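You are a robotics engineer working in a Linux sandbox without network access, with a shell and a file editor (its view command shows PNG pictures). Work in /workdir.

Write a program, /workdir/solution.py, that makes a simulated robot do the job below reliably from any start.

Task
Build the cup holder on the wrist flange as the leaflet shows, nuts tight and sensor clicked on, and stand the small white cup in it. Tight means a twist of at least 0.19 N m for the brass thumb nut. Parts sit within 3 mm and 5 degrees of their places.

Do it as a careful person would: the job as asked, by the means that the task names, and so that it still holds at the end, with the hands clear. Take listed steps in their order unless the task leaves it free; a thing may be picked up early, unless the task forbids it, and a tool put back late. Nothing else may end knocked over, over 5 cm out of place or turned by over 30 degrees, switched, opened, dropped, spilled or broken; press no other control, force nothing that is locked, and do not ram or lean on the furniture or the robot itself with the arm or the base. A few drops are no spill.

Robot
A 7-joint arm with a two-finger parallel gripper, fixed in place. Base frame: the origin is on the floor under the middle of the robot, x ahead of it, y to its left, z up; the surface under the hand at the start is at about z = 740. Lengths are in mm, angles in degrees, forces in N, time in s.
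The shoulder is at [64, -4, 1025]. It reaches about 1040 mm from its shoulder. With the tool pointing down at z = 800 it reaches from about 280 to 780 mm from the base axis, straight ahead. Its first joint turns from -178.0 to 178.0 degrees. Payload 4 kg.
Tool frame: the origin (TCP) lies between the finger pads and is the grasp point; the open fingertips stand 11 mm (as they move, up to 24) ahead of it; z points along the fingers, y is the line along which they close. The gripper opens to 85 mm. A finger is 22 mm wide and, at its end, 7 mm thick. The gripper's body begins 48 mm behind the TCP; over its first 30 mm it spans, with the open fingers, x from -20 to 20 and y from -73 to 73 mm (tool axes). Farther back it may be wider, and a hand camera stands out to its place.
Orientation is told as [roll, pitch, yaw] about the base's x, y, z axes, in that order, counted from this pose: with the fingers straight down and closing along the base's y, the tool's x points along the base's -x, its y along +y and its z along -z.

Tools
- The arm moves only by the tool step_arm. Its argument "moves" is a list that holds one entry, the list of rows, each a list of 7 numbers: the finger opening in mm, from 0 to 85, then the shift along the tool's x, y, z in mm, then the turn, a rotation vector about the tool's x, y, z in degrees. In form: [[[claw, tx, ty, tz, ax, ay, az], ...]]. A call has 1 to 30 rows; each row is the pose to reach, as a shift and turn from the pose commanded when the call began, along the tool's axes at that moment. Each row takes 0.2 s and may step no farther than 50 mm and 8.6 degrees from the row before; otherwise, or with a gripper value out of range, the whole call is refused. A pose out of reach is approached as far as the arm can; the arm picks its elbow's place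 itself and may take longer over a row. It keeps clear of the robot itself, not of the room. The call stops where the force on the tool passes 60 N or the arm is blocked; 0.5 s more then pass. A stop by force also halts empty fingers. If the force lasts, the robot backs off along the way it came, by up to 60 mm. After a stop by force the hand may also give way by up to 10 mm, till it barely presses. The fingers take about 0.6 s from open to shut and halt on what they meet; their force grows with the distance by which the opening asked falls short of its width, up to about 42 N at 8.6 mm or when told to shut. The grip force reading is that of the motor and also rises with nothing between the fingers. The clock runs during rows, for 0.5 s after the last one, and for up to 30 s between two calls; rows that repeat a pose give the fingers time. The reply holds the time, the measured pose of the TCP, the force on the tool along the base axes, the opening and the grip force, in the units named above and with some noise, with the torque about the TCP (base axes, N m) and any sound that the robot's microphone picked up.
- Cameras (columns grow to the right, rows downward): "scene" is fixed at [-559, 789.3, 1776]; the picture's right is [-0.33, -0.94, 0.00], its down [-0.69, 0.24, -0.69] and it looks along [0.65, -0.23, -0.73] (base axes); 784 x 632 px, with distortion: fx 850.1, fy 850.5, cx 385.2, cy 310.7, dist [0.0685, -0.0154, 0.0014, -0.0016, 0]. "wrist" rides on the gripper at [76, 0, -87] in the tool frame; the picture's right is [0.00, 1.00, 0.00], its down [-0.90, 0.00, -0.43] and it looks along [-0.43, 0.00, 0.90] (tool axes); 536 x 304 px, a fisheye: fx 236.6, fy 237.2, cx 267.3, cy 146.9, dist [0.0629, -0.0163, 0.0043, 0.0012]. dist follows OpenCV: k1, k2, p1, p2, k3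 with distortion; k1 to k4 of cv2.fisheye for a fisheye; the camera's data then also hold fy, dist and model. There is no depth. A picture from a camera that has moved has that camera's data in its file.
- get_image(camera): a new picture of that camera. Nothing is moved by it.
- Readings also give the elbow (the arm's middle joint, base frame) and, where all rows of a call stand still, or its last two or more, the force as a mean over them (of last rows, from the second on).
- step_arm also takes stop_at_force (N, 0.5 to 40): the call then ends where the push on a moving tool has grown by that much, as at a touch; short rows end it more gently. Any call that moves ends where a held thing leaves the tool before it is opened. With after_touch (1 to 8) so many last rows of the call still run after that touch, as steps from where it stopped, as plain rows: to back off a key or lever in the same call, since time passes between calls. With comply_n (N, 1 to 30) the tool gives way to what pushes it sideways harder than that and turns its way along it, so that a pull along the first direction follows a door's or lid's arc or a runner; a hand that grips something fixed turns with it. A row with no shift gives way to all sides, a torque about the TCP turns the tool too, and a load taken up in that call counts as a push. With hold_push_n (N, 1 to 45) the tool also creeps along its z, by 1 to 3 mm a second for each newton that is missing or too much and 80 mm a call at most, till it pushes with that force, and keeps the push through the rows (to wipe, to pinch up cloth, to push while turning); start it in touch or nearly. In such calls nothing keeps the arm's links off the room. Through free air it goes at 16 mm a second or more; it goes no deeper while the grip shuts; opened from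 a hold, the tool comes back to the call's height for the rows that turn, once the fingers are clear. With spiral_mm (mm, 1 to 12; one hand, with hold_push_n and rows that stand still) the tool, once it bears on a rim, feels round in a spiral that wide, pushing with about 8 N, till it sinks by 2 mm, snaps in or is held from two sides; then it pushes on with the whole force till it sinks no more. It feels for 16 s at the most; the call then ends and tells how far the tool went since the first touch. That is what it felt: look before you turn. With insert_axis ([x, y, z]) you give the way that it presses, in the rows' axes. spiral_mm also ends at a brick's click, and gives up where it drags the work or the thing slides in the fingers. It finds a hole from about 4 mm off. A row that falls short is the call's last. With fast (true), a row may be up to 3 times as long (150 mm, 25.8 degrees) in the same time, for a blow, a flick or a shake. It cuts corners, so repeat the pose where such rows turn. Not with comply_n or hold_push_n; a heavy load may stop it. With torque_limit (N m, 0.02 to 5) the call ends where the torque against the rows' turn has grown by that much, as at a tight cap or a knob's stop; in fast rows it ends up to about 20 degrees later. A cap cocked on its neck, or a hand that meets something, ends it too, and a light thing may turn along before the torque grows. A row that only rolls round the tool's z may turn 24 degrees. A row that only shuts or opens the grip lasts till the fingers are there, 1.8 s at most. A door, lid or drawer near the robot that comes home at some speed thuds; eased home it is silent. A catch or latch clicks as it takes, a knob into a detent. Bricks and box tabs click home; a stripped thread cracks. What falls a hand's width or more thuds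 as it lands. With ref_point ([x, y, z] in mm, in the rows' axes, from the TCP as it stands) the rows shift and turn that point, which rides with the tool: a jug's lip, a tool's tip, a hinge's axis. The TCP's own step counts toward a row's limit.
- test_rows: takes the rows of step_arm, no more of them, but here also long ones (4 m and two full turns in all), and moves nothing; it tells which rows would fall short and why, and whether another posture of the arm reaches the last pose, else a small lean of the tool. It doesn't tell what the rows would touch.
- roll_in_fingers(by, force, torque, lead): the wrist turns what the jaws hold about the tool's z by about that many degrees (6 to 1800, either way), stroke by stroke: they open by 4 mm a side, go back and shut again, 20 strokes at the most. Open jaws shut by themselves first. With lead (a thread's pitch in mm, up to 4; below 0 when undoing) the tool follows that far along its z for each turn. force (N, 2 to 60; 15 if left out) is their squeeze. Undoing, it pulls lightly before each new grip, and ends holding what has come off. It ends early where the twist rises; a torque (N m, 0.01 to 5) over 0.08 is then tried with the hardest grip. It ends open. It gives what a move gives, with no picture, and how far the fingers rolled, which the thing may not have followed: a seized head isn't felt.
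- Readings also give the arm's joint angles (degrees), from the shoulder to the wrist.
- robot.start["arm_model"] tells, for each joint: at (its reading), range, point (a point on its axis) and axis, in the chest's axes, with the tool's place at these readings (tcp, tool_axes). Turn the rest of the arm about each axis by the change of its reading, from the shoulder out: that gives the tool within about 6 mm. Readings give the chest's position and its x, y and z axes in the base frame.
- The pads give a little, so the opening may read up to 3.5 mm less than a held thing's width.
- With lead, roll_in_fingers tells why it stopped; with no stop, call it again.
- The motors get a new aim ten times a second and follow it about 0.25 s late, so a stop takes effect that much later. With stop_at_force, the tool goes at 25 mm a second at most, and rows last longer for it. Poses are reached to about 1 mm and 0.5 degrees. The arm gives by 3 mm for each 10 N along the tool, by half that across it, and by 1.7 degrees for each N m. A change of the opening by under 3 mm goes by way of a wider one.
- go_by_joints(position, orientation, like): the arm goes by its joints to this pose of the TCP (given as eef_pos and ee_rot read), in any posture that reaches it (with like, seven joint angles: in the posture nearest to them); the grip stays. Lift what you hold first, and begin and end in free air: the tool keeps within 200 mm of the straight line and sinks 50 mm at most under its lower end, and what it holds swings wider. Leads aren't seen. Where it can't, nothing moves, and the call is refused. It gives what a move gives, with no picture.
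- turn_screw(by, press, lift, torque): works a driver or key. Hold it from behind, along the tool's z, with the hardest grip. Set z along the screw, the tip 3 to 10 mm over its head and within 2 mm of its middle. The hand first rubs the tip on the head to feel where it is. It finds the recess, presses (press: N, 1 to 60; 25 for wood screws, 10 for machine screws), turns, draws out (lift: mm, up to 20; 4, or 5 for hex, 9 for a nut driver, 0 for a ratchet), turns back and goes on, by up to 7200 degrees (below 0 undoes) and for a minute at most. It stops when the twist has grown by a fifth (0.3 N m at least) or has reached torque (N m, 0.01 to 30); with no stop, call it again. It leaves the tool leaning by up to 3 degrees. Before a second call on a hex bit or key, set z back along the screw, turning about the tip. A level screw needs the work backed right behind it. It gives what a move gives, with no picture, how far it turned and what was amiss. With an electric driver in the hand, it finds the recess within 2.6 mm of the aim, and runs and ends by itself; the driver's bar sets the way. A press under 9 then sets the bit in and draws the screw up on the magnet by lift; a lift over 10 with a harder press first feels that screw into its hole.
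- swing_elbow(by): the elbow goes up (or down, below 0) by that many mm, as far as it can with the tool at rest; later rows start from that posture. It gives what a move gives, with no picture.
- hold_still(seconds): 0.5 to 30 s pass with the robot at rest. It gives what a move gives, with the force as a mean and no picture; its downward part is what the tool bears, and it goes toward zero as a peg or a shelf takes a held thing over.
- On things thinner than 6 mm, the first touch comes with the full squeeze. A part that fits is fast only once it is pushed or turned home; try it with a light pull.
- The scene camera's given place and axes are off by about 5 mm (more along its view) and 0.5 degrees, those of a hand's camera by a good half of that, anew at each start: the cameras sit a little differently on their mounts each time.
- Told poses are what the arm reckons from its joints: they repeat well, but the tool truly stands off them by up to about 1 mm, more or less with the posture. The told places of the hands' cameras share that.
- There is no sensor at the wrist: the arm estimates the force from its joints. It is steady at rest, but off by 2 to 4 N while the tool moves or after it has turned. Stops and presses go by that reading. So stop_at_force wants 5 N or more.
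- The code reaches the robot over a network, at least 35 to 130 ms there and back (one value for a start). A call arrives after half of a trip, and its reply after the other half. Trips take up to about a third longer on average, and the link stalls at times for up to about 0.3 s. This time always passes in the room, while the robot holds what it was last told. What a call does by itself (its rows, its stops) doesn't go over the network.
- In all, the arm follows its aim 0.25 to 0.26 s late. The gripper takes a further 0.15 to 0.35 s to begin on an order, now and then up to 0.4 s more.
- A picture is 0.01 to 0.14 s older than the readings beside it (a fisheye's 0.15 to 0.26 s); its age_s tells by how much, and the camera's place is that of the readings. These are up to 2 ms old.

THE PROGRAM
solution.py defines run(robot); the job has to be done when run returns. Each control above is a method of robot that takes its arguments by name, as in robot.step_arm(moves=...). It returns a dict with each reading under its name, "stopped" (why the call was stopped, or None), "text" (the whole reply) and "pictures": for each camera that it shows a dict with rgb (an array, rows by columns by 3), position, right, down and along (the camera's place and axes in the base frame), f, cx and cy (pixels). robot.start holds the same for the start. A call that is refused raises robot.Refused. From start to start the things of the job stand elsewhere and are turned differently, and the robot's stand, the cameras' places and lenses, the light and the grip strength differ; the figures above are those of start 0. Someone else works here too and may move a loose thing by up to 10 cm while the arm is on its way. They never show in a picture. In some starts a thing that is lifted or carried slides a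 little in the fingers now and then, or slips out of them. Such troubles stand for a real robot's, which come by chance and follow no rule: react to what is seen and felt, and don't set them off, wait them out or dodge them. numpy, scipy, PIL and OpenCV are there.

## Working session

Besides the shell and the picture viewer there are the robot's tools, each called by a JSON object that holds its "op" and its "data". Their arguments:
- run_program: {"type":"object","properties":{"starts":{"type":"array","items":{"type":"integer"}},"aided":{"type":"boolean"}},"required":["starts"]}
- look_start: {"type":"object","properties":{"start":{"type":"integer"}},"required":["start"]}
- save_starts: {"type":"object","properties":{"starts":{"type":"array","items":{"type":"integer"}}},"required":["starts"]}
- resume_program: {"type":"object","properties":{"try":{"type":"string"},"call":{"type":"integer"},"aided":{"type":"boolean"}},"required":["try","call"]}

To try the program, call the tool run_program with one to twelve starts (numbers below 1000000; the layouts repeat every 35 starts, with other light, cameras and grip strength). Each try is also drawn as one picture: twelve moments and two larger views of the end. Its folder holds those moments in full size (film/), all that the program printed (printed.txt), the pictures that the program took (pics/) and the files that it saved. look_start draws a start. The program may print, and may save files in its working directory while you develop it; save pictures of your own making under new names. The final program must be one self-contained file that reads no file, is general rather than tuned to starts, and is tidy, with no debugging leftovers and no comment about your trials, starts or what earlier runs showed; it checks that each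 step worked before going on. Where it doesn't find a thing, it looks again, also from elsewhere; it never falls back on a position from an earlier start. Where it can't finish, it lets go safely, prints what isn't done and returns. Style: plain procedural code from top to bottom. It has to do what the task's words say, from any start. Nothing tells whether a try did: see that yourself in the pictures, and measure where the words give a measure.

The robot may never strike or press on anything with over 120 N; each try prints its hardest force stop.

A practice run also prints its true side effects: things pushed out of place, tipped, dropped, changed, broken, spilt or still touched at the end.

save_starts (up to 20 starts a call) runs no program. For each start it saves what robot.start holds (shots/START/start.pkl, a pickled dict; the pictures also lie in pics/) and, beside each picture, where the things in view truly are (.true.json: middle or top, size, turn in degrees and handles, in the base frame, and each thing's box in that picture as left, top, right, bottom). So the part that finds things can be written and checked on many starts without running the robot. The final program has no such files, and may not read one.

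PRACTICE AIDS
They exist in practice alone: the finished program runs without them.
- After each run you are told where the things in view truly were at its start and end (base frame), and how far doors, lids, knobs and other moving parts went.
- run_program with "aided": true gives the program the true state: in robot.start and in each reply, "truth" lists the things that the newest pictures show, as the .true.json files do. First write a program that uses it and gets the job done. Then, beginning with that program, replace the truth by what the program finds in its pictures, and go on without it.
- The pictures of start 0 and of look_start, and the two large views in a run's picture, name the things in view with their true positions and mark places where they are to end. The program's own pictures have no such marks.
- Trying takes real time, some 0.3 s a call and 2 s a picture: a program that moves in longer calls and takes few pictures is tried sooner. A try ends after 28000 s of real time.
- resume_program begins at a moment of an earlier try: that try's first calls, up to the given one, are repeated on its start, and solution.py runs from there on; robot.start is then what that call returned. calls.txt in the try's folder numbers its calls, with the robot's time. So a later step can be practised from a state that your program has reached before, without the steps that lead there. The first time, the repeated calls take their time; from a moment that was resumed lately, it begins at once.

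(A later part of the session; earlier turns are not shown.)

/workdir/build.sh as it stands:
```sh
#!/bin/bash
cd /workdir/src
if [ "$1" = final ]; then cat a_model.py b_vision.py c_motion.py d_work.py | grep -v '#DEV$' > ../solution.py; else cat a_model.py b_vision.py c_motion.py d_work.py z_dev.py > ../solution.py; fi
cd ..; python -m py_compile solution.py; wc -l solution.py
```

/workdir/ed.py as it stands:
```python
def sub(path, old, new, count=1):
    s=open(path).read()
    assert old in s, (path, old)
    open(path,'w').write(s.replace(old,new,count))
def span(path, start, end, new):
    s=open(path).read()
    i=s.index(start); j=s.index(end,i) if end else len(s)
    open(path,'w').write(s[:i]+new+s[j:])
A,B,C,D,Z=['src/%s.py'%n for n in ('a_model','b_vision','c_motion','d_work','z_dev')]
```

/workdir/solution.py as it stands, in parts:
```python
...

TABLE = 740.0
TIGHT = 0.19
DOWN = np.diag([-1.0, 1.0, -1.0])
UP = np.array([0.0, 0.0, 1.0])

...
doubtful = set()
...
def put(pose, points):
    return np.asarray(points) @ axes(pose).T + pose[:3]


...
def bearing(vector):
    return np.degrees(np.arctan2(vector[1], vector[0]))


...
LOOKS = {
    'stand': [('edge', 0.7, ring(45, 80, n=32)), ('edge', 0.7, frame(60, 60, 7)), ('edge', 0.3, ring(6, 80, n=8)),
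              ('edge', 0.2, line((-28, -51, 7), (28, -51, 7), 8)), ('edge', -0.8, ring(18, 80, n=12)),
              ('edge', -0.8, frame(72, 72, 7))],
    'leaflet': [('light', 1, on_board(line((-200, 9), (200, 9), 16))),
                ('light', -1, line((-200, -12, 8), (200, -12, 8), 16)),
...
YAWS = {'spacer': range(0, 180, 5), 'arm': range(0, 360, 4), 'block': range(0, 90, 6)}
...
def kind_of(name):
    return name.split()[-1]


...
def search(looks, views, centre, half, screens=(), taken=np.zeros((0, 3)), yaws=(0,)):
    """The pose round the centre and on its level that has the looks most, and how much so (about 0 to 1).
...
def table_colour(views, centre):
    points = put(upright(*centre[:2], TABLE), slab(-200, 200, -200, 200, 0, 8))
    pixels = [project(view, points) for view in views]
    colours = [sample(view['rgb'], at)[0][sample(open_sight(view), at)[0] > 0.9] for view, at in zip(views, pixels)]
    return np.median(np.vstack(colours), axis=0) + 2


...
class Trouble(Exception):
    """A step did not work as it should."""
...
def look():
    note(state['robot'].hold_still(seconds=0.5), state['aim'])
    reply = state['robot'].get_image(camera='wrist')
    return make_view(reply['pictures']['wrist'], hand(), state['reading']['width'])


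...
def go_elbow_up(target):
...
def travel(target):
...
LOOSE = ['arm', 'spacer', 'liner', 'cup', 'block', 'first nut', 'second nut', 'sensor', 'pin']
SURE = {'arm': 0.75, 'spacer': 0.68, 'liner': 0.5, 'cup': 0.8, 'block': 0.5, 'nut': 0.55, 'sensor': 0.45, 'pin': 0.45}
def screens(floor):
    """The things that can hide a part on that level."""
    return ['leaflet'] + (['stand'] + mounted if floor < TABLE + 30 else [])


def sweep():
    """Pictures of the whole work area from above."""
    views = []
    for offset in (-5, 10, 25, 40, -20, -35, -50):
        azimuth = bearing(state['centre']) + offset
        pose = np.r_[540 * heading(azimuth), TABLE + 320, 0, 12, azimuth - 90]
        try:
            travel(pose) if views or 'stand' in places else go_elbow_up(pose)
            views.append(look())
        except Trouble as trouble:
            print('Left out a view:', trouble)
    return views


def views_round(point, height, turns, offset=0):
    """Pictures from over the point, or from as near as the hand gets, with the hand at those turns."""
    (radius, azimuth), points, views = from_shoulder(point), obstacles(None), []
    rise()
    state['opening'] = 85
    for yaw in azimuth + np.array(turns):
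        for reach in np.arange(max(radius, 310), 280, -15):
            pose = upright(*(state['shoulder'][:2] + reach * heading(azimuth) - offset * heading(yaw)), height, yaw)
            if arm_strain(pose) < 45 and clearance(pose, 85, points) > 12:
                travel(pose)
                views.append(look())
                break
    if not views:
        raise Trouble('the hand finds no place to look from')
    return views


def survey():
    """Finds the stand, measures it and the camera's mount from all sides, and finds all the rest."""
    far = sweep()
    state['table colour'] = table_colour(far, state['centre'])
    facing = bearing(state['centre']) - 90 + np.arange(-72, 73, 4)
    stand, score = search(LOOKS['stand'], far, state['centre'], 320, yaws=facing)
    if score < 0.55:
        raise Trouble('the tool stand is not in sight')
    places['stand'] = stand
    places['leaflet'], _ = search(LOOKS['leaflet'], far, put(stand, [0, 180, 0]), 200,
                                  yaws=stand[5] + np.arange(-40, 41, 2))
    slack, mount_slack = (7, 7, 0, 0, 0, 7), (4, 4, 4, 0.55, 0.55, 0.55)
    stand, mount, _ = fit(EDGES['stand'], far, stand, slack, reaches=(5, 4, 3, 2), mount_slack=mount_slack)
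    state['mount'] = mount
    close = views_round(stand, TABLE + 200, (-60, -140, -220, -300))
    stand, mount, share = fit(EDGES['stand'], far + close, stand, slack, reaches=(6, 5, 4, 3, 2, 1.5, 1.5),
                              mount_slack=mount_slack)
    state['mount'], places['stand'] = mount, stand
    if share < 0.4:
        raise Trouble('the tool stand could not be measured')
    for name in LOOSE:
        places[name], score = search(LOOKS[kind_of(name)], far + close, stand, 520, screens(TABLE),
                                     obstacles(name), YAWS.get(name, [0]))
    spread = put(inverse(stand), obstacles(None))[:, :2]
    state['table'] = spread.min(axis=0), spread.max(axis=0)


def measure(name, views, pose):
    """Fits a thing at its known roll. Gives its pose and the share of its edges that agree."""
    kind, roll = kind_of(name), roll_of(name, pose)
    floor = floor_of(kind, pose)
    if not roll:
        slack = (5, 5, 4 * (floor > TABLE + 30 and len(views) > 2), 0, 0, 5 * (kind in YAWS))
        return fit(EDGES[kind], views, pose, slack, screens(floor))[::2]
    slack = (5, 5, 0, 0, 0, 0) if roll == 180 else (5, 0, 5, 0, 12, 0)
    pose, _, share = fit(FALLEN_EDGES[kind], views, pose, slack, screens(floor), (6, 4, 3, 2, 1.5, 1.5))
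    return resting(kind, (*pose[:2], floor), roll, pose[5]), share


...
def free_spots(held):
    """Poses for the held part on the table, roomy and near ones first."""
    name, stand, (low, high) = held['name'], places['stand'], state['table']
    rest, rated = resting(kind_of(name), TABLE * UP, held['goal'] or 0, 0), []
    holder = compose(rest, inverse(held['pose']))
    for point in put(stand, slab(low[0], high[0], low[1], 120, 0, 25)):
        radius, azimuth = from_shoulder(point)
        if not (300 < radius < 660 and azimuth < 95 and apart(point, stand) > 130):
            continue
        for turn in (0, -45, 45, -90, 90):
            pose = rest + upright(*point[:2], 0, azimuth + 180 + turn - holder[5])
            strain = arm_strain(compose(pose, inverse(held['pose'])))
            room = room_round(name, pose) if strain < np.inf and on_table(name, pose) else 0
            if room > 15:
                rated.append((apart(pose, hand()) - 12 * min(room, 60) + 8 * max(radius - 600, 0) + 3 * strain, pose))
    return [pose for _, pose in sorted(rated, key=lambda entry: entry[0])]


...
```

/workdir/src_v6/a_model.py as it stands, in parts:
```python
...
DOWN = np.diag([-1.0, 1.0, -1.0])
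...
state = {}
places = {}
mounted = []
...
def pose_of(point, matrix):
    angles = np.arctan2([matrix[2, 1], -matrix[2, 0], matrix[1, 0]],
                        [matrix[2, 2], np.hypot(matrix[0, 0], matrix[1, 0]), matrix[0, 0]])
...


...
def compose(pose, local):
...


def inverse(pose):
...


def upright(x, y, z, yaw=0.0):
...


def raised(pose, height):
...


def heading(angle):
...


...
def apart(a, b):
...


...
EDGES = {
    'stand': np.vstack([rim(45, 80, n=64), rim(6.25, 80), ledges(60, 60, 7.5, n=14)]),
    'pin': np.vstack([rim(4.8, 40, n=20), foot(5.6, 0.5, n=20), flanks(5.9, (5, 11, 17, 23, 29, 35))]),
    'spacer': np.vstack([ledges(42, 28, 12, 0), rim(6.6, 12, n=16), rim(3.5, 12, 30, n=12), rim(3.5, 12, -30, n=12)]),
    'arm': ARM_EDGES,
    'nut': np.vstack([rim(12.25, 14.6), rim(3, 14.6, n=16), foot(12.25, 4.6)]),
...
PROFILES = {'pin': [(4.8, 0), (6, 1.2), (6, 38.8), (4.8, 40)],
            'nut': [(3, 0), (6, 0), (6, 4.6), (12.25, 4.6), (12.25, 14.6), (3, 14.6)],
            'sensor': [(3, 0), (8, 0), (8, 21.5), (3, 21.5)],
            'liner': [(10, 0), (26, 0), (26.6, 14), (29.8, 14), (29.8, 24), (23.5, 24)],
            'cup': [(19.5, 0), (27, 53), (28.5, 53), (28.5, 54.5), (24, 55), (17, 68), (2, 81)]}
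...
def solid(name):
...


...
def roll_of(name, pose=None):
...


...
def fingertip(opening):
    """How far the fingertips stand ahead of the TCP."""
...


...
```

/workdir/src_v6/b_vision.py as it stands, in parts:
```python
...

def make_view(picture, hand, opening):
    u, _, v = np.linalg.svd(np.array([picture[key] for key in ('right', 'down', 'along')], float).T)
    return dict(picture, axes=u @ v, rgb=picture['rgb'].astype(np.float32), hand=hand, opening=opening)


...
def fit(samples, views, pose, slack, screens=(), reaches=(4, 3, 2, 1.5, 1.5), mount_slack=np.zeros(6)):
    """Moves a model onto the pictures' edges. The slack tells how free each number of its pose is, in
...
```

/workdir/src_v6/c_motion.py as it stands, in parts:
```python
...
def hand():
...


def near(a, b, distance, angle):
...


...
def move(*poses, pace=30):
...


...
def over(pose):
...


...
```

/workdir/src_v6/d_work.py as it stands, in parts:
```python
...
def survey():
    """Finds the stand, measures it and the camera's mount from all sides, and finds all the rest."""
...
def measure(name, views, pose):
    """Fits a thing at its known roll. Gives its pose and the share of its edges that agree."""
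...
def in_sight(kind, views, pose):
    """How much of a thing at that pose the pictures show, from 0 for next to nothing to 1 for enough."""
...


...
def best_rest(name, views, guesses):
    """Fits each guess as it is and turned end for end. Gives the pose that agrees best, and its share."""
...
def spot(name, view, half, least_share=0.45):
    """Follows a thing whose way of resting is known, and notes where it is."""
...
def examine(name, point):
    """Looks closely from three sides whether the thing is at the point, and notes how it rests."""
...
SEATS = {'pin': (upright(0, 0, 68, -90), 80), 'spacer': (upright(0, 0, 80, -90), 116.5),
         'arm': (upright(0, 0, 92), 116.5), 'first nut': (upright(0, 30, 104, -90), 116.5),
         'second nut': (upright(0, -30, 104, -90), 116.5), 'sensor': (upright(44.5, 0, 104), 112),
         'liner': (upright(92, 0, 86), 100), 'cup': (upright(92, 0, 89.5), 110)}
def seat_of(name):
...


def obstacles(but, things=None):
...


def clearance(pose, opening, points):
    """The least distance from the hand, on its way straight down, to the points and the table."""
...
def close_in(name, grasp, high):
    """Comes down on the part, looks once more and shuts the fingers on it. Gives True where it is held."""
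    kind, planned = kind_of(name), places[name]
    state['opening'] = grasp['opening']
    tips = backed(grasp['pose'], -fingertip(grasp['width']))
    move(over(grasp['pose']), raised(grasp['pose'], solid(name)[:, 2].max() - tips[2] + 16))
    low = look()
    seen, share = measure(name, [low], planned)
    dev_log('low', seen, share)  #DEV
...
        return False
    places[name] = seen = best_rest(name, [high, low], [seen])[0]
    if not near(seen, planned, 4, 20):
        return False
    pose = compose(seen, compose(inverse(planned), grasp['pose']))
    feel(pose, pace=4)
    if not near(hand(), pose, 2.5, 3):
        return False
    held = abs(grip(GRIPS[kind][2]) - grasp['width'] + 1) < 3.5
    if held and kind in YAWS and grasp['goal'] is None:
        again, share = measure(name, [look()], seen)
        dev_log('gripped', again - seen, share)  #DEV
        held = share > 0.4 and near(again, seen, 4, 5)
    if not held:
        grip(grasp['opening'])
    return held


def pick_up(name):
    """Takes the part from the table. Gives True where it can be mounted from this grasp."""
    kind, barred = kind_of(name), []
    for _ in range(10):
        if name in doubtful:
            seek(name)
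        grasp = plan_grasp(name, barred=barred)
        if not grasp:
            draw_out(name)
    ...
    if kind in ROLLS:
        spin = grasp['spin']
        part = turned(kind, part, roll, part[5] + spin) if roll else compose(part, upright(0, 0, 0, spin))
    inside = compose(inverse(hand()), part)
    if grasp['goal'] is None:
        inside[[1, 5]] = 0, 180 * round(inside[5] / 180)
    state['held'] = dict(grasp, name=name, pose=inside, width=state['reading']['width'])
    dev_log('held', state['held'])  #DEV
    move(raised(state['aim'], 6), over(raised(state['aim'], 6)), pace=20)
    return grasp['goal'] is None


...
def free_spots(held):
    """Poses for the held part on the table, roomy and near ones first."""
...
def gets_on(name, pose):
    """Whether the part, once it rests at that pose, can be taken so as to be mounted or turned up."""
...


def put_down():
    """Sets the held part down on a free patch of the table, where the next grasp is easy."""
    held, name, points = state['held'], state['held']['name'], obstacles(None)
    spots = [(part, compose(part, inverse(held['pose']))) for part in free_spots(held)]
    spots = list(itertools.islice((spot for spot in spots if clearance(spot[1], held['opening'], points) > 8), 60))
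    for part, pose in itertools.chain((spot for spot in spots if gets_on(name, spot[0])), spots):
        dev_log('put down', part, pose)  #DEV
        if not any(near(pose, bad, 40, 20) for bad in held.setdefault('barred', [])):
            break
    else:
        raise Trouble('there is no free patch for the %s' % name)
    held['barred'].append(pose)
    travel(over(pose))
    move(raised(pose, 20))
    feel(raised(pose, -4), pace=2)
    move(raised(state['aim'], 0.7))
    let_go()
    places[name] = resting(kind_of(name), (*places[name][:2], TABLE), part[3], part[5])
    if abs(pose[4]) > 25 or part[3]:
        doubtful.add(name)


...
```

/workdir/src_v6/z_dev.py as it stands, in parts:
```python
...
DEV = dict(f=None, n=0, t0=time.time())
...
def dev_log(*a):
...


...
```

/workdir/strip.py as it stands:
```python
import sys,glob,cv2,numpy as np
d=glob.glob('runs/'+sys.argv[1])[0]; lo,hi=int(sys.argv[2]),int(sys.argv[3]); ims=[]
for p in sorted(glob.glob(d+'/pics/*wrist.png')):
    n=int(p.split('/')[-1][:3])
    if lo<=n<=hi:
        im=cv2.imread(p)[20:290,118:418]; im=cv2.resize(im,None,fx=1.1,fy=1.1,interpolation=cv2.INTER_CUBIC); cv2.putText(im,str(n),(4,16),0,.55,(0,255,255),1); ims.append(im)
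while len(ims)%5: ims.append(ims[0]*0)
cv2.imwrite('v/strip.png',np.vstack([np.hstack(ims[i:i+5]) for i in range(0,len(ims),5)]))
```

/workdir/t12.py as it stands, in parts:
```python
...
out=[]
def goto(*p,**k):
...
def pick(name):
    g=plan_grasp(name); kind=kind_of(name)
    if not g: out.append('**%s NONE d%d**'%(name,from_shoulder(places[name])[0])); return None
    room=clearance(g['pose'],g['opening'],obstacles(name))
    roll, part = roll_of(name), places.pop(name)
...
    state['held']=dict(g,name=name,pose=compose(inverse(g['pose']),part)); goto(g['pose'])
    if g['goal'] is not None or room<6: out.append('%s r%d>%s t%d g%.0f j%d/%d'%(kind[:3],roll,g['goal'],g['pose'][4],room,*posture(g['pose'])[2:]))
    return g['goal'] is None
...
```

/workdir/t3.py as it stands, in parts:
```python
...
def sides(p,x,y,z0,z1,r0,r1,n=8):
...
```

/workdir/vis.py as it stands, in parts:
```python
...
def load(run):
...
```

```bash
cd /workdir && ./build.sh && cat > replay.py <<'E'
from vis import *
import json
CAM=np.array([[0,1,0],[-.9,0,-.43],[-.43,0,.9]]).T; u,_,v=np.linalg.svd(CAM); CAM=u@v
def pic(d,n,opening=85):
    p='%s/pics/%03d_wrist'%(d,n); j=json.load(open(p+'.json')); j['rgb']=cv2.imread(p+'.png')[:,:,::-1]
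    for k in ('position','right','down','along'): j[k]=np.array(j[k])
    v=make_view(j,None,opening); T=v['axes']@CAM.T
    v['hand']=pose_of(v['position']-T@[76,0,-87],T@DOWN); return v
def setup(run):
    d=glob.glob('runs/'+run)[0]; ns=[int(p.split('/')[-1][:3]) for p in sorted(glob.glob(d+'/pics/*wrist.png'))][1:]
    vs=[pic(d,n) for n in ns[:12]]; far=[v for v in vs if v['hand'][2]>1040]; close=[v for v in vs if abs(v['hand'][2]-940)<5]
    sc=json.load(open(d+'/pics/000_scene.json')); p,a=np.array(sc['position']),np.array(sc['along'])
    places.clear(); mounted.clear()
    state.update(mount=np.zeros(6),held=None,shoulder=np.array([64.,-4,1025]),centre=p+a*(740-p[2])/a[2],aim=close[-1]['hand'])
    S.sweep=lambda *a:list(far); S.views_round=lambda *a:close; S.survey(); return d,ns
E
cat > t56.py <<'E'
from replay import *
d,ns=setup('026_start130'); print(places['stand'],state['mount'],places['cup'])
for n in list(SEATS)[:-1]: places[n]=seat_of(n); mounted.append(n)
print(ns[-40:])
for n in (299,303,ns[-2]):
    v=pic(d,n,54.8); exp=raised(v['hand'],-(fingertip(57)+39))
    for lean in (0,-20,20):
        piv=upright(0,0,54); st=compose(compose(compose(exp,piv),np.r_[0,0,0,0,lean,0]),-piv)
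        E=EDGES['cup'].copy(); E[:,2]-=54
        p,_,s=fit(E,[v],compose(st,piv),(2,.3,4,0,10,0)); print(n,lean,compose(inverse(compose(exp,piv)),p),round(s,2))
    print('  plain',[(lambda r:(compose(inverse(exp),r[0]).round(1).tolist(),round(r[2],2)))(fit(EDGES['cup'],[v],raised(exp,-k),(2,.3,4,0,0,0))) for k in (-4,0,4,8)])
for tri,hi,lo in (((319,323,327),332,336),((341,345,349),353,357),((362,367,371),375,379),((384,388,392),396,400)):
    vs=[pic(d,n) for n in tri]; S.views_round=lambda *a:vs; state['aim']=vs[-1]['hand']
    pt=np.mean([v['hand'][:2]+30*heading(v['hand'][5]) for v in vs],axis=0); ok=examine('cup',upright(*pt,740)); a=places['cup']
    h,l=pic(d,hi,74),pic(d,lo,74); spot('cup',h,120); b=places['cup']; c,s=measure('cup',[l],b); e=best_rest('cup',[h,l],[c])
    print(ok,a,b,c,round(s,2),e)
E
python t56.py; python - <<'E'
import pickle,numpy as np
L=pickle.load(open('layouts.pkl','rb')); k=next(iter(L)) if isinstance(L,dict) else 0; print(type(L),str(L[k])[:600])
E
```

```text
1410 solution.py
[346.57 431.26 740.     0.    -0.   -44.91] [-1.99  1.91  0.98 -0.11  0.17  0.06] [424.57 309.26 740.     0.     0.     0.  ]
[242, 246, 254, 259, 263, 267, 276, 283, 287, 291, 299, 303, 315, 319, 323, 327, 332, 336, 341, 345, 349, 353, 357, 362, 367, 371, 375, 379, 384, 388, 392, 396, 400, 417, 421, 425, 430, 434, 443, 448]
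299 0 [ 1.75  0.15 -1.95  0.   -3.17 -0.  ] 0.48
299 -20 [  0.46  -0.27  -0.06   0.   -16.99  -0.  ] 0.42
299 20 [-0.77 -0.01  0.02 -0.   19.63  0.  ] 0.36
  plain [([0.4, -0.0, 3.8, 0.0, -0.0, -0.0], np.float64(0.47)), ([-0.3, 0.0, 0.4, 0.0, -0.0, -0.0], np.float64(0.38)), ([0.0, 0.0, -4.7, 0.0, -0.0, -0.0], np.float64(0.45)), ([2.9, -0.2, -10.7, 0.0, -0.0, -0.0], np.float64(0.36))]
303 0 [ 1.37  0.14 -1.31 -0.   -1.51  0.  ] 0.5
303 -20 [  1.75  -0.24  -1.14  -0.   -18.52   0.  ] 0.4
303 20 [-0.74  0.12  0.12 -0.   19.21  0.  ] 0.41
  plain [([0.8, -0.1, 3.1, -0.0, -0.0, 0.0], np.float64(0.38)), ([0.2, 0.1, 0.2, -0.0, -0.0, 0.0], np.float64(0.42)), ([-0.1, -0.1, -3.4, -0.0, -0.0, 0.0], np.float64(0.38)), ([3.3, -0.3, -10.8, -0.0, -0.0, 0.0], np.float64(0.34))]
443 0 [ 1.19  0.31  0.4   0.   -1.71  0.  ] 0.71
443 -20 [ -0.55   0.22  -1.94   0.   -16.34   0.  ] 0.49
443 20 [-0.72 -0.08 -0.7  -0.   19.27  0.  ] 0.36
  plain [([0.1, 0.3, 1.8, -0.0, 0.0, 0.0], np.float64(0.7)), ([0.2, 0.3, 1.7, -0.0, 0.0, 0.0], np.float64(0.68)), ([-0.7, -0.1, -1.3, -0.0, 0.0, 0.0], np.float64(0.37)), ([0.1, 0.1, -9.0, -0.0, 0.0, 0.0], np.float64(0.36))]
True [380.82 225.22 759.86  81.     0.   120.15] [381.83 225.79 759.86  81.     0.   119.42] [380.52 229.16 759.86  81.     0.   115.33] 0.57 (array([380.68, 227.3 , 759.86,  81.  ,   0.  , 117.13]), np.float64(0.5064102564102564))
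True [380.47 225.75 759.86  81.     0.   118.74] [381.82 225.7  759.86  81.     0.   120.24] [381.21 230.83 759.86  81.     0.   113.58] 0.49 (array([380.5 , 227.84, 759.86,  81.  ,   0.  , 116.45]), np.float64(0.4620253164556962))
True [380.68 225.6  759.86  81.     0.   119.17] [381.22 226.63 759.86  81.     0.   118.93] [379.59 230.06 759.86  81.     0.   114.75] 0.49 (array([380.88, 227.02, 759.86,  81.  ,   0.  , 118.11]), np.float64(0.44936708860759494))
True [380.46 225.65 759.86  81.     0.   118.7 ] [382.3  225.32 759.86  81.     0.   119.89] [381.64 225.24 759.86  81.     0.   119.41] 0.49 (array([382.28, 225.13, 759.86,  81.  ,   0.  , 120.05]), np.float64(0.46875))
<class 'dict'> (array([415.81967213, 502.04059788, 740.        ,   0.        ,
         0.        , -45.        ]), array([443.09889274, 674.31981849, 740.        ,   0.        ,
         0.        , -61.        ]))
```

```bash
cd /workdir && cat > t57.py <<'E'
from replay import *
def scan(v,tag):
    exp=raised(v['hand'],-(fingertip(57)+39)); out=[]
    E=EDGES['cup'].copy(); E[:,2]-=54
    for lean in range(-60,61,15):
        best=max((fit(E,[v],compose(exp,np.r_[0,0,54-k,0,lean,0]),(2,.3,4,0,8,0)) for k in (0,5)),key=lambda r:r[2])
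        q=compose(inverse(compose(exp,upright(0,0,54))),best[0]); out.append('%.0f/%.0f/%.0f:%.2f'%(q[0],q[2],q[4],best[2]))
    print(tag,' '.join(out))
d,ns=setup('026_start130')
for n in (299,303,ns[-2]): scan(pic(d,n,54.8),n)
for s in (103,104,111,115,123,125,126,128,129,131,135):
    d,ns=setup('026_start%d'%s); scan(pic(d,ns[-2],54.8),s)
E
python t57.py; python strip.py 026_start104 290 500
```

```text
299 3/-3/-49:0.65 0/-1/-44:0.48 -1/3/-19:0.51 1/-1/-17:0.44 2/-2/-3:0.51 -0/-1/14:0.41 0/1/29:0.34 0/0/43:0.45 0/0/60:0.00
303 3/-2/-49:0.63 4/-8/-47:0.48 2/-1/-27:0.44 2/-1/-18:0.40 1/-1/-1:0.50 0/0/16:0.42 1/1/28:0.34 0/-5/43:0.34 -0/0/60:0.00
443 -0/-5/-69:0.46 -1/-6/-52:0.40 1/-4/-25:0.41 -0/0/-6:0.55 1/0/-2:0.71 1/-6/13:0.52 0/1/29:0.39 -0/-0/44:0.41 -0/0/60:0.00
103 -1/-5/-69:0.48 -2/-6/-50:0.40 0/-5/-23:0.55 0/-5/-14:0.48 1/-1/0:0.54 0/1/10:0.35 -0/0/31:0.35 -1/-1/45:0.48 -0/0/60:0.00
104 -0/-6/-64:0.30 -1/-6/-49:0.27 -0/-3/-18:0.33 1/-7/-19:0.41 0/0/-2:0.63 -0/-5/17:0.31 -0/-0/33:0.29 -0/-5/44:0.35 0/0/60:0.00
111 -1/-4/-71:0.48 -1/-6/-50:0.39 0/-4/-25:0.50 -0/-1/-7:0.60 1/-1/-2:0.76 -0/2/11:0.43 -0/-5/30:0.38 -1/-6/46:0.36 -0/0/60:0.00
115 0/-5/-66:0.46 -0/-6/-58:0.46 3/-4/-17:0.39 1/-2/-11:0.39 -0/1/-1:0.72 0/-7/13:0.37 -1/-5/30:0.33 -0/-5/47:0.48 0/-0/60:0.00
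123 -2/-4/-73:0.47 -1/-7/-49:0.27 4/-6/-19:0.39 0/-2/-8:0.53 1/-1/-2:0.70 0/0/13:0.29 -0/-6/29:0.34 -0/-5/48:0.42 -0/0/60:0.00
125 0/-6/-67:0.36 -1/-6/-45:0.32 3/-4/-14:0.41 -0/-0/-7:0.40 1/0/-1:0.62 0/-6/12:0.42 1/1/28:0.41 -0/-5/47:0.40 0/0/60:0.00
126 -2/-1/-72:0.45 -1/-5/-51:0.40 0/-3/-18:0.44 -0/-2/-14:0.52 2/-0/-1:0.63 1/-0/13:0.42 -0/-5/32:0.40 -0/-5/46:0.42 0/0/60:0.00
128 -0/-6/-61:0.30 1/-7/-46:0.38 1/-3/-19:0.58 0/-2/-17:0.52 3/-1/-2:0.65 1/-6/13:0.43 -1/-6/31:0.36 1/1/45:0.46 0/0/60:0.00
129 2/-4/-65:0.34 1/-9/-44:0.28 4/-5/-15:0.44 1/-2/-9:0.40 1/0/-1:0.63 -0/-3/15:0.36 1/-5/29:0.36 -1/-6/47:0.47 0/0/60:0.00
131 1/-7/-56:0.40 -0/-6/-49:0.47 -1/-3/-15:0.53 -2/-1/-12:0.59 2/-1/-2:0.73 1/-6/11:0.44 -1/-6/28:0.36 -0/0/45:0.57 0/0/60:0.00
135 -1/-4/-73:0.55 -2/-5/-51:0.34 -0/-3/-17:0.40 1/-6/-17:0.50 2/-0/-3:0.68 0/-7/14:0.42 0/0/30:0.41 1/-5/44:0.40 -0/0/60:0.00
```

View /workdir/v/strip.png

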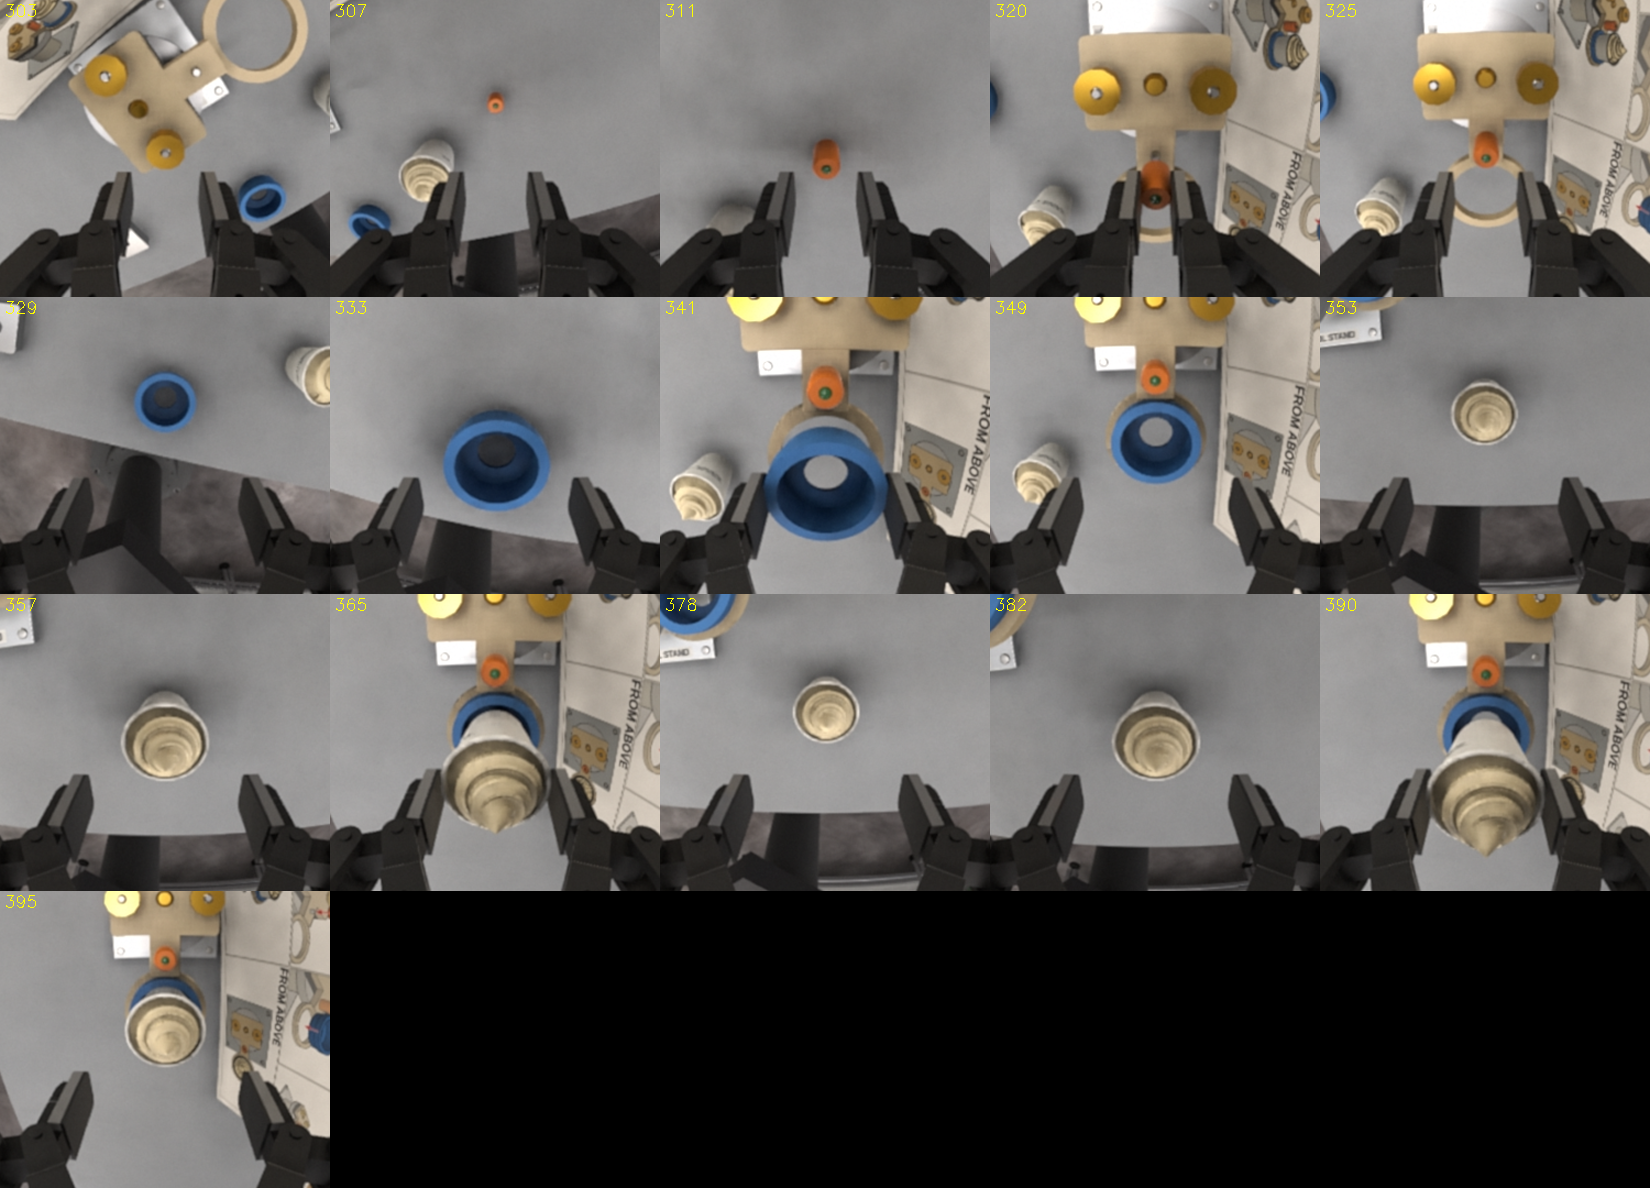

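```bash
cd /workdir && cat t12.py | head -60; python - <<'E'
from ed import *
# way out from under an overhang
sub(D,'''def pick_up(name):''','''def way_out(points, width):
    """The least level step that takes the gripped part, given by its points, from under what overhangs it."""
    others = obstacles(None)
    above = cKDTree(others[others[:, 2] > points[:, 2].max(), :2])
    for distance, way in itertools.product(range(0, 50, 5), range(0, 360, 30)):
        step = upright(*(distance * heading(way)), 0)
        if (above.query(points[:, :2] + step[:2])[0].min() > 6
                and (not distance or clearance(hand() + step, width, others) > 2)):
            return step
    return np.zeros(6)


def pick_up(name):''')
sub(D,'''    roll, part = roll_of(name), places.pop(name)
''','''    roll, points, part = roll_of(name), solid(name), places.pop(name)
''')
sub(D,'''    move(raised(state['aim'], 6), over(raised(state['aim'], 6)), pace=20)
''','''    lifted, step = raised(state['aim'], 6), way_out(points, grasp['width'])
    dev_log('way out', step) if step.any() else None  #DEV
    move(lifted, lifted + step, over(lifted + step), pace=20)
''')
# a lying part is measured less closely
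sub(D,'''    if share < 0.3 and in_sight(kind, [low], planned) > 0.6 or apart(seen, planned) > 3:
        return False
    places[name] = seen = best_rest(name, [high, low], [seen])[0]
    if not near(seen, planned, 4, 20):''','''    play = 3 + (PROFILES[kind][-1][1] / 25 if roll_of(name) else 0)
    if share < 0.3 and in_sight(kind, [low], planned) > 0.6 or apart(seen, planned) > play:
        return False
    places[name] = seen = best_rest(name, [high, low], [seen])[0]
    if not near(seen, planned, play + 1, 20):''')
E
grep -n "def between" -A8 src/c_motion.py
```

```text
import sys,time,pickle,os
from solution import *
import solution as S, geo
S.dev_log=lambda *a:None
LY=pickle.load(open('layouts.pkl','rb'))
def setup(i):
    st,lf=LY[i]
    if i==28: st=upright(380,534,740,-45)
    places.clear(); mounted.clear(); doubtful.clear(); places['stand']=st; places['leaflet']=lf
    for t in geo.truth(i):
        k=t['name'].split()[-1]; p=upright(*t['centre'][:2],740,t['yaw'])
        if k in('leaflet','carton'): continue
        if k=='plate': k='spacer'; p[5]+=90
        if k=='arm': p=compose(p,upright(-49.5,0,0))
        if k=='nut': k='second nut' if 'first nut' in places else 'first nut'
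        places[k]=p
    state.update(shoulder=np.array([64,-4,1025.]),held=None,aim=upright(*st[:2],940,-130))
    spread = put(inverse(st), obstacles(None))[:, :2]; state['table'] = spread.min(axis=0), spread.max(axis=0)
out=[]
def goto(*p,**k):
    state['aim']=p[-1]; state['reading']=dict(eef_pos=p[-1][:3],ee_rot=p[-1][3:])
S.travel=S.move=goto; S.feel=lambda p,**k:goto(raised(p,3.3)); S.grip=lambda o:None
def pick(name):
    g=plan_grasp(name); kind=kind_of(name)
    if not g: out.append('**%s NONE d%d**'%(name,from_shoulder(places[name])[0])); return None
    room=clearance(g['pose'],g['opening'],obstacles(name))
    roll, part = roll_of(name), places.pop(name)
    if kind in ROLLS: part = turned(kind, part, roll, part[5] + g['spin'])
    state['held']=dict(g,name=name,pose=compose(inverse(g['pose']),part)); goto(g['pose'])
    if g['goal'] is not None or room<6: out.append('%s r%d>%s t%d g%.0f j%d/%d'%(kind[:3],roll,g['goal'],g['pose'][4],room,*posture(g['pose'])[2:]))
    return g['goal'] is None
def down():
    if not state['held']: return
    name=state['held']['name']
    try: put_down(); p=state['aim']; out.append('>%d t%d j%d/%d'%(room_round(name,places[name]),p[4],*posture(p)[2:]))
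    except Trouble: out.append('**NOSPOT**'); places[name]=upright(300,200,740); state['held']=None
S.pick_up=pick; S.put_down=down
if __name__=='__main__':
  for i in range(35):
    if i in (6,10,34): continue
    setup(i); out.clear(); t0=time.time()
    for name in SEATS:
        if name in('pin','arm'): out.append('['); clear_the_way(); out.append(']')
        for _ in range(3):
            r=pick(name)
            if r or r is None: break
            down()
        state['held']=None; places[name]=seat_of(name); mounted.append(name)
    print(i,' '.join(out).replace('[ ]',''),'%.0fs'%(time.time()-t0),flush=True)
55:def between(start, end, pace):
56-    turn = Rotation.from_matrix(axes(start).T @ axes(end)).as_rotvec()
57-    count = int(max(np.linalg.norm(end[:3] - start[:3]) / pace, np.degrees(np.linalg.norm(turn)) / 8)) + 1
58-    return [pose_of(start[:3] + share * (end - start)[:3], axes(start) @ Rotation.from_rotvec(share * turn).as_matrix())
59-            for share in np.arange(1, count + 1) / count]
60-
61-
62-def move(*poses, pace=30):
63-    starts = (state['aim'],) + poses
```

```bash
cd /workdir && python - <<'E'
import glob,re,collections
sc=collections.defaultdict(list)
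for f in glob.glob('runs/01[5-9]*/out.txt')+glob.glob('runs/02*/out.txt'):
    for l in open(f):
        if l.startswith('# found'):
            name=l[8:].split(' [')[0].split()[-1]; sc[name].append(float(l.split()[-1]))
        if l.startswith('# stand'): sc['stand'].append(float(l.split()[-1]))
        if l.startswith('# near fit'): sc['share'].append(float(l.split()[-1]))
for k,v in sc.items(): v.sort(); print(k,len(v),[round(x,2) for x in v[:6]],round(v[len(v)//2],2))
E
```

```text
stand 35 [0.75, 0.75, 0.77, 0.78, 0.79, 0.8] 0.85
share 35 [0.67, 0.69, 0.71, 0.73, 0.73, 0.73] 0.77
arm 35 [0.94, 0.96, 0.97, 0.97, 0.98, 1.0] 1.09
spacer 35 [0.67, 0.68, 0.73, 0.74, 0.77, 0.78] 0.89
liner 35 [0.72, 0.77, 0.77, 0.79, 0.79, 0.8] 0.9
cup 35 [0.89, 1.07, 1.09, 1.18, 1.23, 1.28] 1.43
block 35 [0.61, 0.62, 0.63, 0.63, 0.63, 0.63] 0.69
nut 70 [0.64, 0.69, 0.7, 0.7, 0.71, 0.71] 0.9
sensor 35 [0.84, 0.85, 0.86, 0.86, 0.86, 0.87] 0.91
pin 35 [0.51, 0.53, 0.57, 0.61, 0.65, 0.66] 0.75
```

```bash
cd /workdir && python - <<'E'
from ed import *
span(D,'def sweep():','def views_round(','''def sweep(radius=540):
    """Pictures of the whole work area from above, along an arc that keeps the arm clear of its own stand."""
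    views = []
    for offset in (-5, 10, 25, 40, -20, -35, -50):
        azimuth = min(bearing(state['centre']), SWING - 43) + offset
        pose = np.r_[radius * heading(azimuth), TABLE + 320, 0, 12, azimuth - 90]
        try:
            if views or 'stand' in places:
                travel(pose)
            else:
                go_elbow_up(pose)
            views.append(look())
        except Trouble as trouble:
            print('Left out a view:', trouble)
    if not views:
        raise Trouble('the hand finds no place to look from')
    return views


''')
span(D,'def survey():','def measure(','''def find_stand():
    """Finds the stand and the leaflet, and measures the stand and the camera's mount from all sides.
    Gives the pictures."""
    far, facing = [], bearing(state['centre']) - 90 + np.arange(-72, 73, 4)
    slack, mount_slack = (7, 7, 0, 0, 0, 7), (4, 4, 4, 0.55, 0.55, 0.55)
    for radius in (540, 440, 600):
        far += sweep(radius)
        state['table colour'], state['mount'] = table_colour(far, state['centre']), np.zeros(6)
        stand, score = search(LOOKS['stand'], far, state['centre'], 320, yaws=facing)
        dev_log('stand', stand, score)  #DEV
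        if score < 0.55:
            continue
        places['stand'] = stand
        places['leaflet'], _ = search(LOOKS['leaflet'], far, put(stand, [0, 180, 0]), 200,
                                      yaws=stand[5] + np.arange(-40, 41, 2))
        stand, state['mount'], _ = fit(EDGES['stand'], far, stand, slack, (), (5, 4, 3, 2), mount_slack)
        views = far + views_round(stand, TABLE + 200, (-60, -140, -220, -300))
        places['stand'], state['mount'], share = fit(EDGES['stand'], views, stand, slack, (),
                                                     (6, 5, 4, 3, 2, 1.5, 1.5), mount_slack)
        dev_log('near fit', places['stand'], state['mount'], share)  #DEV
        if share > 0.4:
            return views
    raise Trouble('the tool stand is not in sight')


def survey():
    """Finds all the things. A part that does not show plainly is left to be sought from nearer by."""
    views = find_stand()
    for name in LOOSE:
        places[name], score = search(LOOKS[kind_of(name)], views, places['stand'], 520, screens(TABLE),
                                     obstacles(name), YAWS.get(name, [0]))
        dev_log('found', name, places[name], score)  #DEV
        if name in SEATS and score < SURE[kind_of(name)]:
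            doubtful.add(name)
    spread = put(inverse(places['stand']), obstacles(None))[:, :2]
    state['table'] = spread.min(axis=0), spread.max(axis=0)


''')
sub(D,"azimuth < 95 and","azimuth < SWING and")
sub(A,"TIGHT = 0.19\n","TIGHT = 0.19\nSWING = 95\n")
sub(A,'''TABLE = 740.0
TIGHT = 0.19
SWING = 95
''','''TABLE = 740.0  # height of the table
TIGHT = 0.19  # twist of a tight nut, in N m
SWING = 95  # bearing beyond which the arm comes near the mast on its own stand
''')
sub(D,'''        except Trouble as trouble:
            print('Trying again:', trouble)''','''        except (Trouble, state['robot'].Refused) as trouble:
            print('Trying again:', trouble)''')
sub(D,'''        except Trouble as trouble:
            print('While letting go:', trouble)''','''        except (Trouble, state['robot'].Refused) as trouble:
            print('While letting go:', trouble)''')
sub(D,'''    except Trouble as trouble:
        print('While drawing back:', trouble)''','''    except (Trouble, state['robot'].Refused) as trouble:
        print('While drawing back:', trouble)''')
sub(D,'''    except Trouble as trouble:
        print('Stopped:', trouble)''','''    except (Trouble, robot.Refused) as trouble:
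        print('Stopped:', trouble)''')
E
./build.sh final; cat > lint.py <<'E'
import ast,sys,builtins
src=open('solution.py').read(); tree=ast.parse(src)
loads={n.id for n in ast.walk(tree) if isinstance(n,ast.Name) and isinstance(n.ctx,ast.Load)}
top=set()
for n in tree.body:
    if isinstance(n,(ast.FunctionDef,ast.ClassDef)): top.add(n.name)
    if isinstance(n,ast.Assign): top|={t.id for t in ast.walk(n) if isinstance(t,ast.Name) and isinstance(t.ctx,ast.Store)}
    if isinstance(n,(ast.Import,ast.ImportFrom)): top|={a.asname or a.name for a in n.names}
print('unused top',top-loads-{'run'})
for f in tree.body:
    if isinstance(f,ast.FunctionDef):
        st={n.id for n in ast.walk(f) if isinstance(n,ast.Name) and isinstance(n.ctx,ast.Store)}|{n.arg for n in ast.walk(f) if isinstance(n,ast.arg)}|{n.name for n in ast.walk(f) if isinstance(n,(ast.FunctionDef,ast.ExceptHandler)) and n is not f}
        ld={n.id for n in ast.walk(f) if isinstance(n,ast.Name) and isinstance(n.ctx,ast.Load)}
        if st-ld-{'_'}: print(f.name,'unused',st-ld-{'_'})
        if ld-st-top-set(dir(builtins)): print(f.name,'UNDEFINED',ld-st-top-set(dir(builtins)))
        if (st&top)-{f.name}: print(f.name,'shadows',(st&top)-{f.name})
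print('long',[i+1 for i,l in enumerate(src.split('\n')) if len(l)>120])
E
python lint.py
```

```text
1363 solution.py
unused top set()
upright shadows {'z', 'y'}
ring shadows {'z', 'y'}
frame shadows {'z'}
slab shadows {'z'}
disc shadows {'z'}
lathe shadows {'z', 'profile'}
rim shadows {'z', 'y'}
foot shadows {'z'}
flanks shadows {'z'}
round_edges shadows {'z', 'profile'}
ledges shadows {'corner', 'y'}
floor_of shadows {'kind'}
resting shadows {'kind'}
middle shadows {'kind'}
turned shadows {'kind'}
lying_look shadows {'z', 'kind'}
finger_boxes shadows {'y'}
make_view shadows {'hand'}
open_sight shadows {'screens'}
mosaic shadows {'z'}
search shadows {'z', 'screens', 'corner'}
find_edges shadows {'profile'}
fit shadows {'screens'}
measure shadows {'kind'}
in_sight shadows {'kind'}
best_rest shadows {'kind'}
likely_poses shadows {'kind'}
spot shadows {'kind'}
askew shadows {'kind'}
examine shadows {'kind'}
clearance shadows {'corner'}
upright_grasps shadows {'kind', 'y'}
fallen_grasps shadows {'kind'}
close_in shadows {'kind'}
pick_up shadows {'kind'}
put_down shadows {'spot'}
gauge shadows {'kind'}
insert shadows {'kind'}
check_seat shadows {'kind'}
long []
```

```bash
cd /workdir && python - <<'E'
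from ed import *
import re
s=open(B).read(); s=re.sub(r'\bscreens\b','hiding',s); s=s.replace("def make_view(picture, hand, opening):","def make_view(picture, pose, opening):").replace("hand=hand, opening=opening)","hand=pose, opening=opening)"); open(B,'w').write(s)
sub(D,'''    spots = [(part, compose(part, inverse(held['pose']))) for part in free_spots(held)]
    spots = list(itertools.islice((spot for spot in spots if clearance(spot[1], held['opening'], points) > 8), 60))
    for part, pose in itertools.chain((spot for spot in spots if gets_on(name, spot[0])), spots):''','''    pairs = [(part, compose(part, inverse(held['pose']))) for part in free_spots(held)]
    pairs = list(itertools.islice((pair for pair in pairs if clearance(pair[1], held['opening'], points) > 8), 60))
    for part, pose in itertools.chain((pair for pair in pairs if gets_on(name, pair[0])), pairs):''')
s=open('t12.py').read()
s=s.replace("    roll, part = roll_of(name), places.pop(name)\n","    roll, pts, part = roll_of(name), solid(name), places.pop(name)\n    goto(g['pose']); w=way_out(pts,g['width']); o=obstacles(None); gap=cKDTree(o[o[:,2]>pts[:,2].max(),:2]).query(pts[:,:2])[0].min()\n    if gap<=6: out.append('<<%s under, gap %.0f, out %s>>'%(name,gap,w[:2].round()))\n")
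open('t12.py','w').write(s)
E
./build.sh; time python t12.py
```

```text
1438 solution.py
0 [ >30 t0 j59/0 ] pin r0>0 t29 g78 j40/-3 >53 t29 j44/-83  6s
1   arm r0>0 t5 g102 j59/28 >72 t4 j62/51 nut r0>0 t0 g8 j48/65 >70 t0 j71/0 18s
2 [ >62 t0 j61/0 ]  8s
3  spa r0>0 t20 g85 j60/-71 >68 t19 j57/-119  arm r0>0 t10 g97 j67/-85 >63 t10 j63/-54 5s
4 [ >58 t0 j70/0 ]  arm r0>0 t29 g74 j56/-81 >40 t29 j92/-108 5s
5   arm r0>0 t29 g74 j38/43 >70 t29 j44/-77 3s
7 [ >58 t0 j53/0 ]  arm r0>0 t10 g97 j60/-39 >127 t10 j51/0 10s
8   arm r0>0 t10 g97 j56/-1 >63 t10 j58/-55 3s
9   2s
11   arm r0>0 t29 g74 j38/37 >54 t29 j44/-77 3s
12 [ sen r0>None t0 g3 j52/-43 >66 t0 j56/0 ]  17s
13 [ >62 t0 j58/0 ] pin r0>0 t10 g51 j55/0 >51 t10 j54/0  9s
14   arm r0>0 t0 g18 j63/-28 >30 t0 j71/-46 5s
15  spa r0>0 t40 g54 j55/-92 >61 t40 j75/130  arm r0>0 t20 g85 j39/-15 >45 t20 j44/-73 nut r0>0 t5 g4 j67/-30 >67 t4 j53/0 17s
16  pin r0>0 t20 g43 j43/-1 >61 t20 j49/-66  4s
17 [ >73 t0 j54/0 ]  15s
18 [ >61 t0 j52/0 ]  5s
19 [ >59 t0 j58/0 ]  arm r0>0 t0 g106 j63/-40 >130 t0 j67/0 8s
20  pin r0>0 t9 g31 j57/-3 >75 t9 j59/-102  arm r0>0 t39 g54 j38/76 >49 t40 j88/-118 4s
21 [ >67 t0 j65/0 ] spa r0>0 t10 g73 j62/66 >47 t9 j59/-53  arm r0>0 t29 g70 j51/67 >30 t29 j41/94 5s
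22 [ >60 t0 j69/0 ]  arm r0>0 t39 g57 j36/-71 >110 t39 j79/118 sen r0>0 t10 g18 j52/5 >76 t10 j52/0 9s
23 [ >60 t0 j62/0 ]  arm r0>0 t20 g67 j50/-46 >58 t20 j49/-70 11s
24  pin r0>0 t29 g58 j33/-38 >62 t29 j44/-83 spa r0>0 t29 g70 j43/-64 >26 t29 j44/83  arm r0>0 t0 g9 j63/67 >27 t0 j73/-92 5s
25  spa r0>0 t10 g97 j61/-57 >78 t9 j51/0  <<cup under, gap 0, out [ -0. -15.]>> 3s
26 [ >73 t0 j71/0 ]  arm r0>0 t19 g89 j42/-12 >103 t20 j52/59 11s
27 [ >59 t0 j53/0 ]  arm r0>0 t39 g57 j31/-54 >53 t39 j43/93 nut r0>0 t10 g19 j54/-10 >55 t9 j53/0 14s
28 [ >62 t0 j59/0 sen r0>0 t-4 g6 j65/149 >60 t-5 j64/0 ]  arm r0>0 t20 g83 j49/29 >40 t19 j84/-105 nut r0>0 t5 g6 j36/-17 >57 t5 j61/0 51s
29   1s
30 [ >61 t0 j71/0 ] pin r0>0 t30 g91 j30/-7 >68 t30 j79/113  cup r0>0 t10 g132 j58/-3 >189 t10 j54/0 10s
31 [ lin r0>0 t20 g49 j42/9 >76 t19 j49/-66 >56 t0 j63/0 ] spa r0>0 t5 g9 j65/-23 >58 t4 j56/-49  cup r0>0 t20 g118 j46/4 >104 t19 j49/-66 8s
32 [ >59 t0 j61/0 ]  arm r0>0 t10 g97 j57/-30 >36 t9 j60/-55 cup r0>0 t9 g63 j55/-10 >80 t9 j53/0 12s
33   arm r0>0 t10 g101 j58/0 >62 t10 j63/-49 3s
real	4m49.926s
user	4m20.857s
sys	0m27.408s
```

```bash
cd /workdir && ./build.sh final && python lint.py | grep -v shadows && cp solution.py final_029.py
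```

```text
1363 solution.py
unused top set()
long []
```

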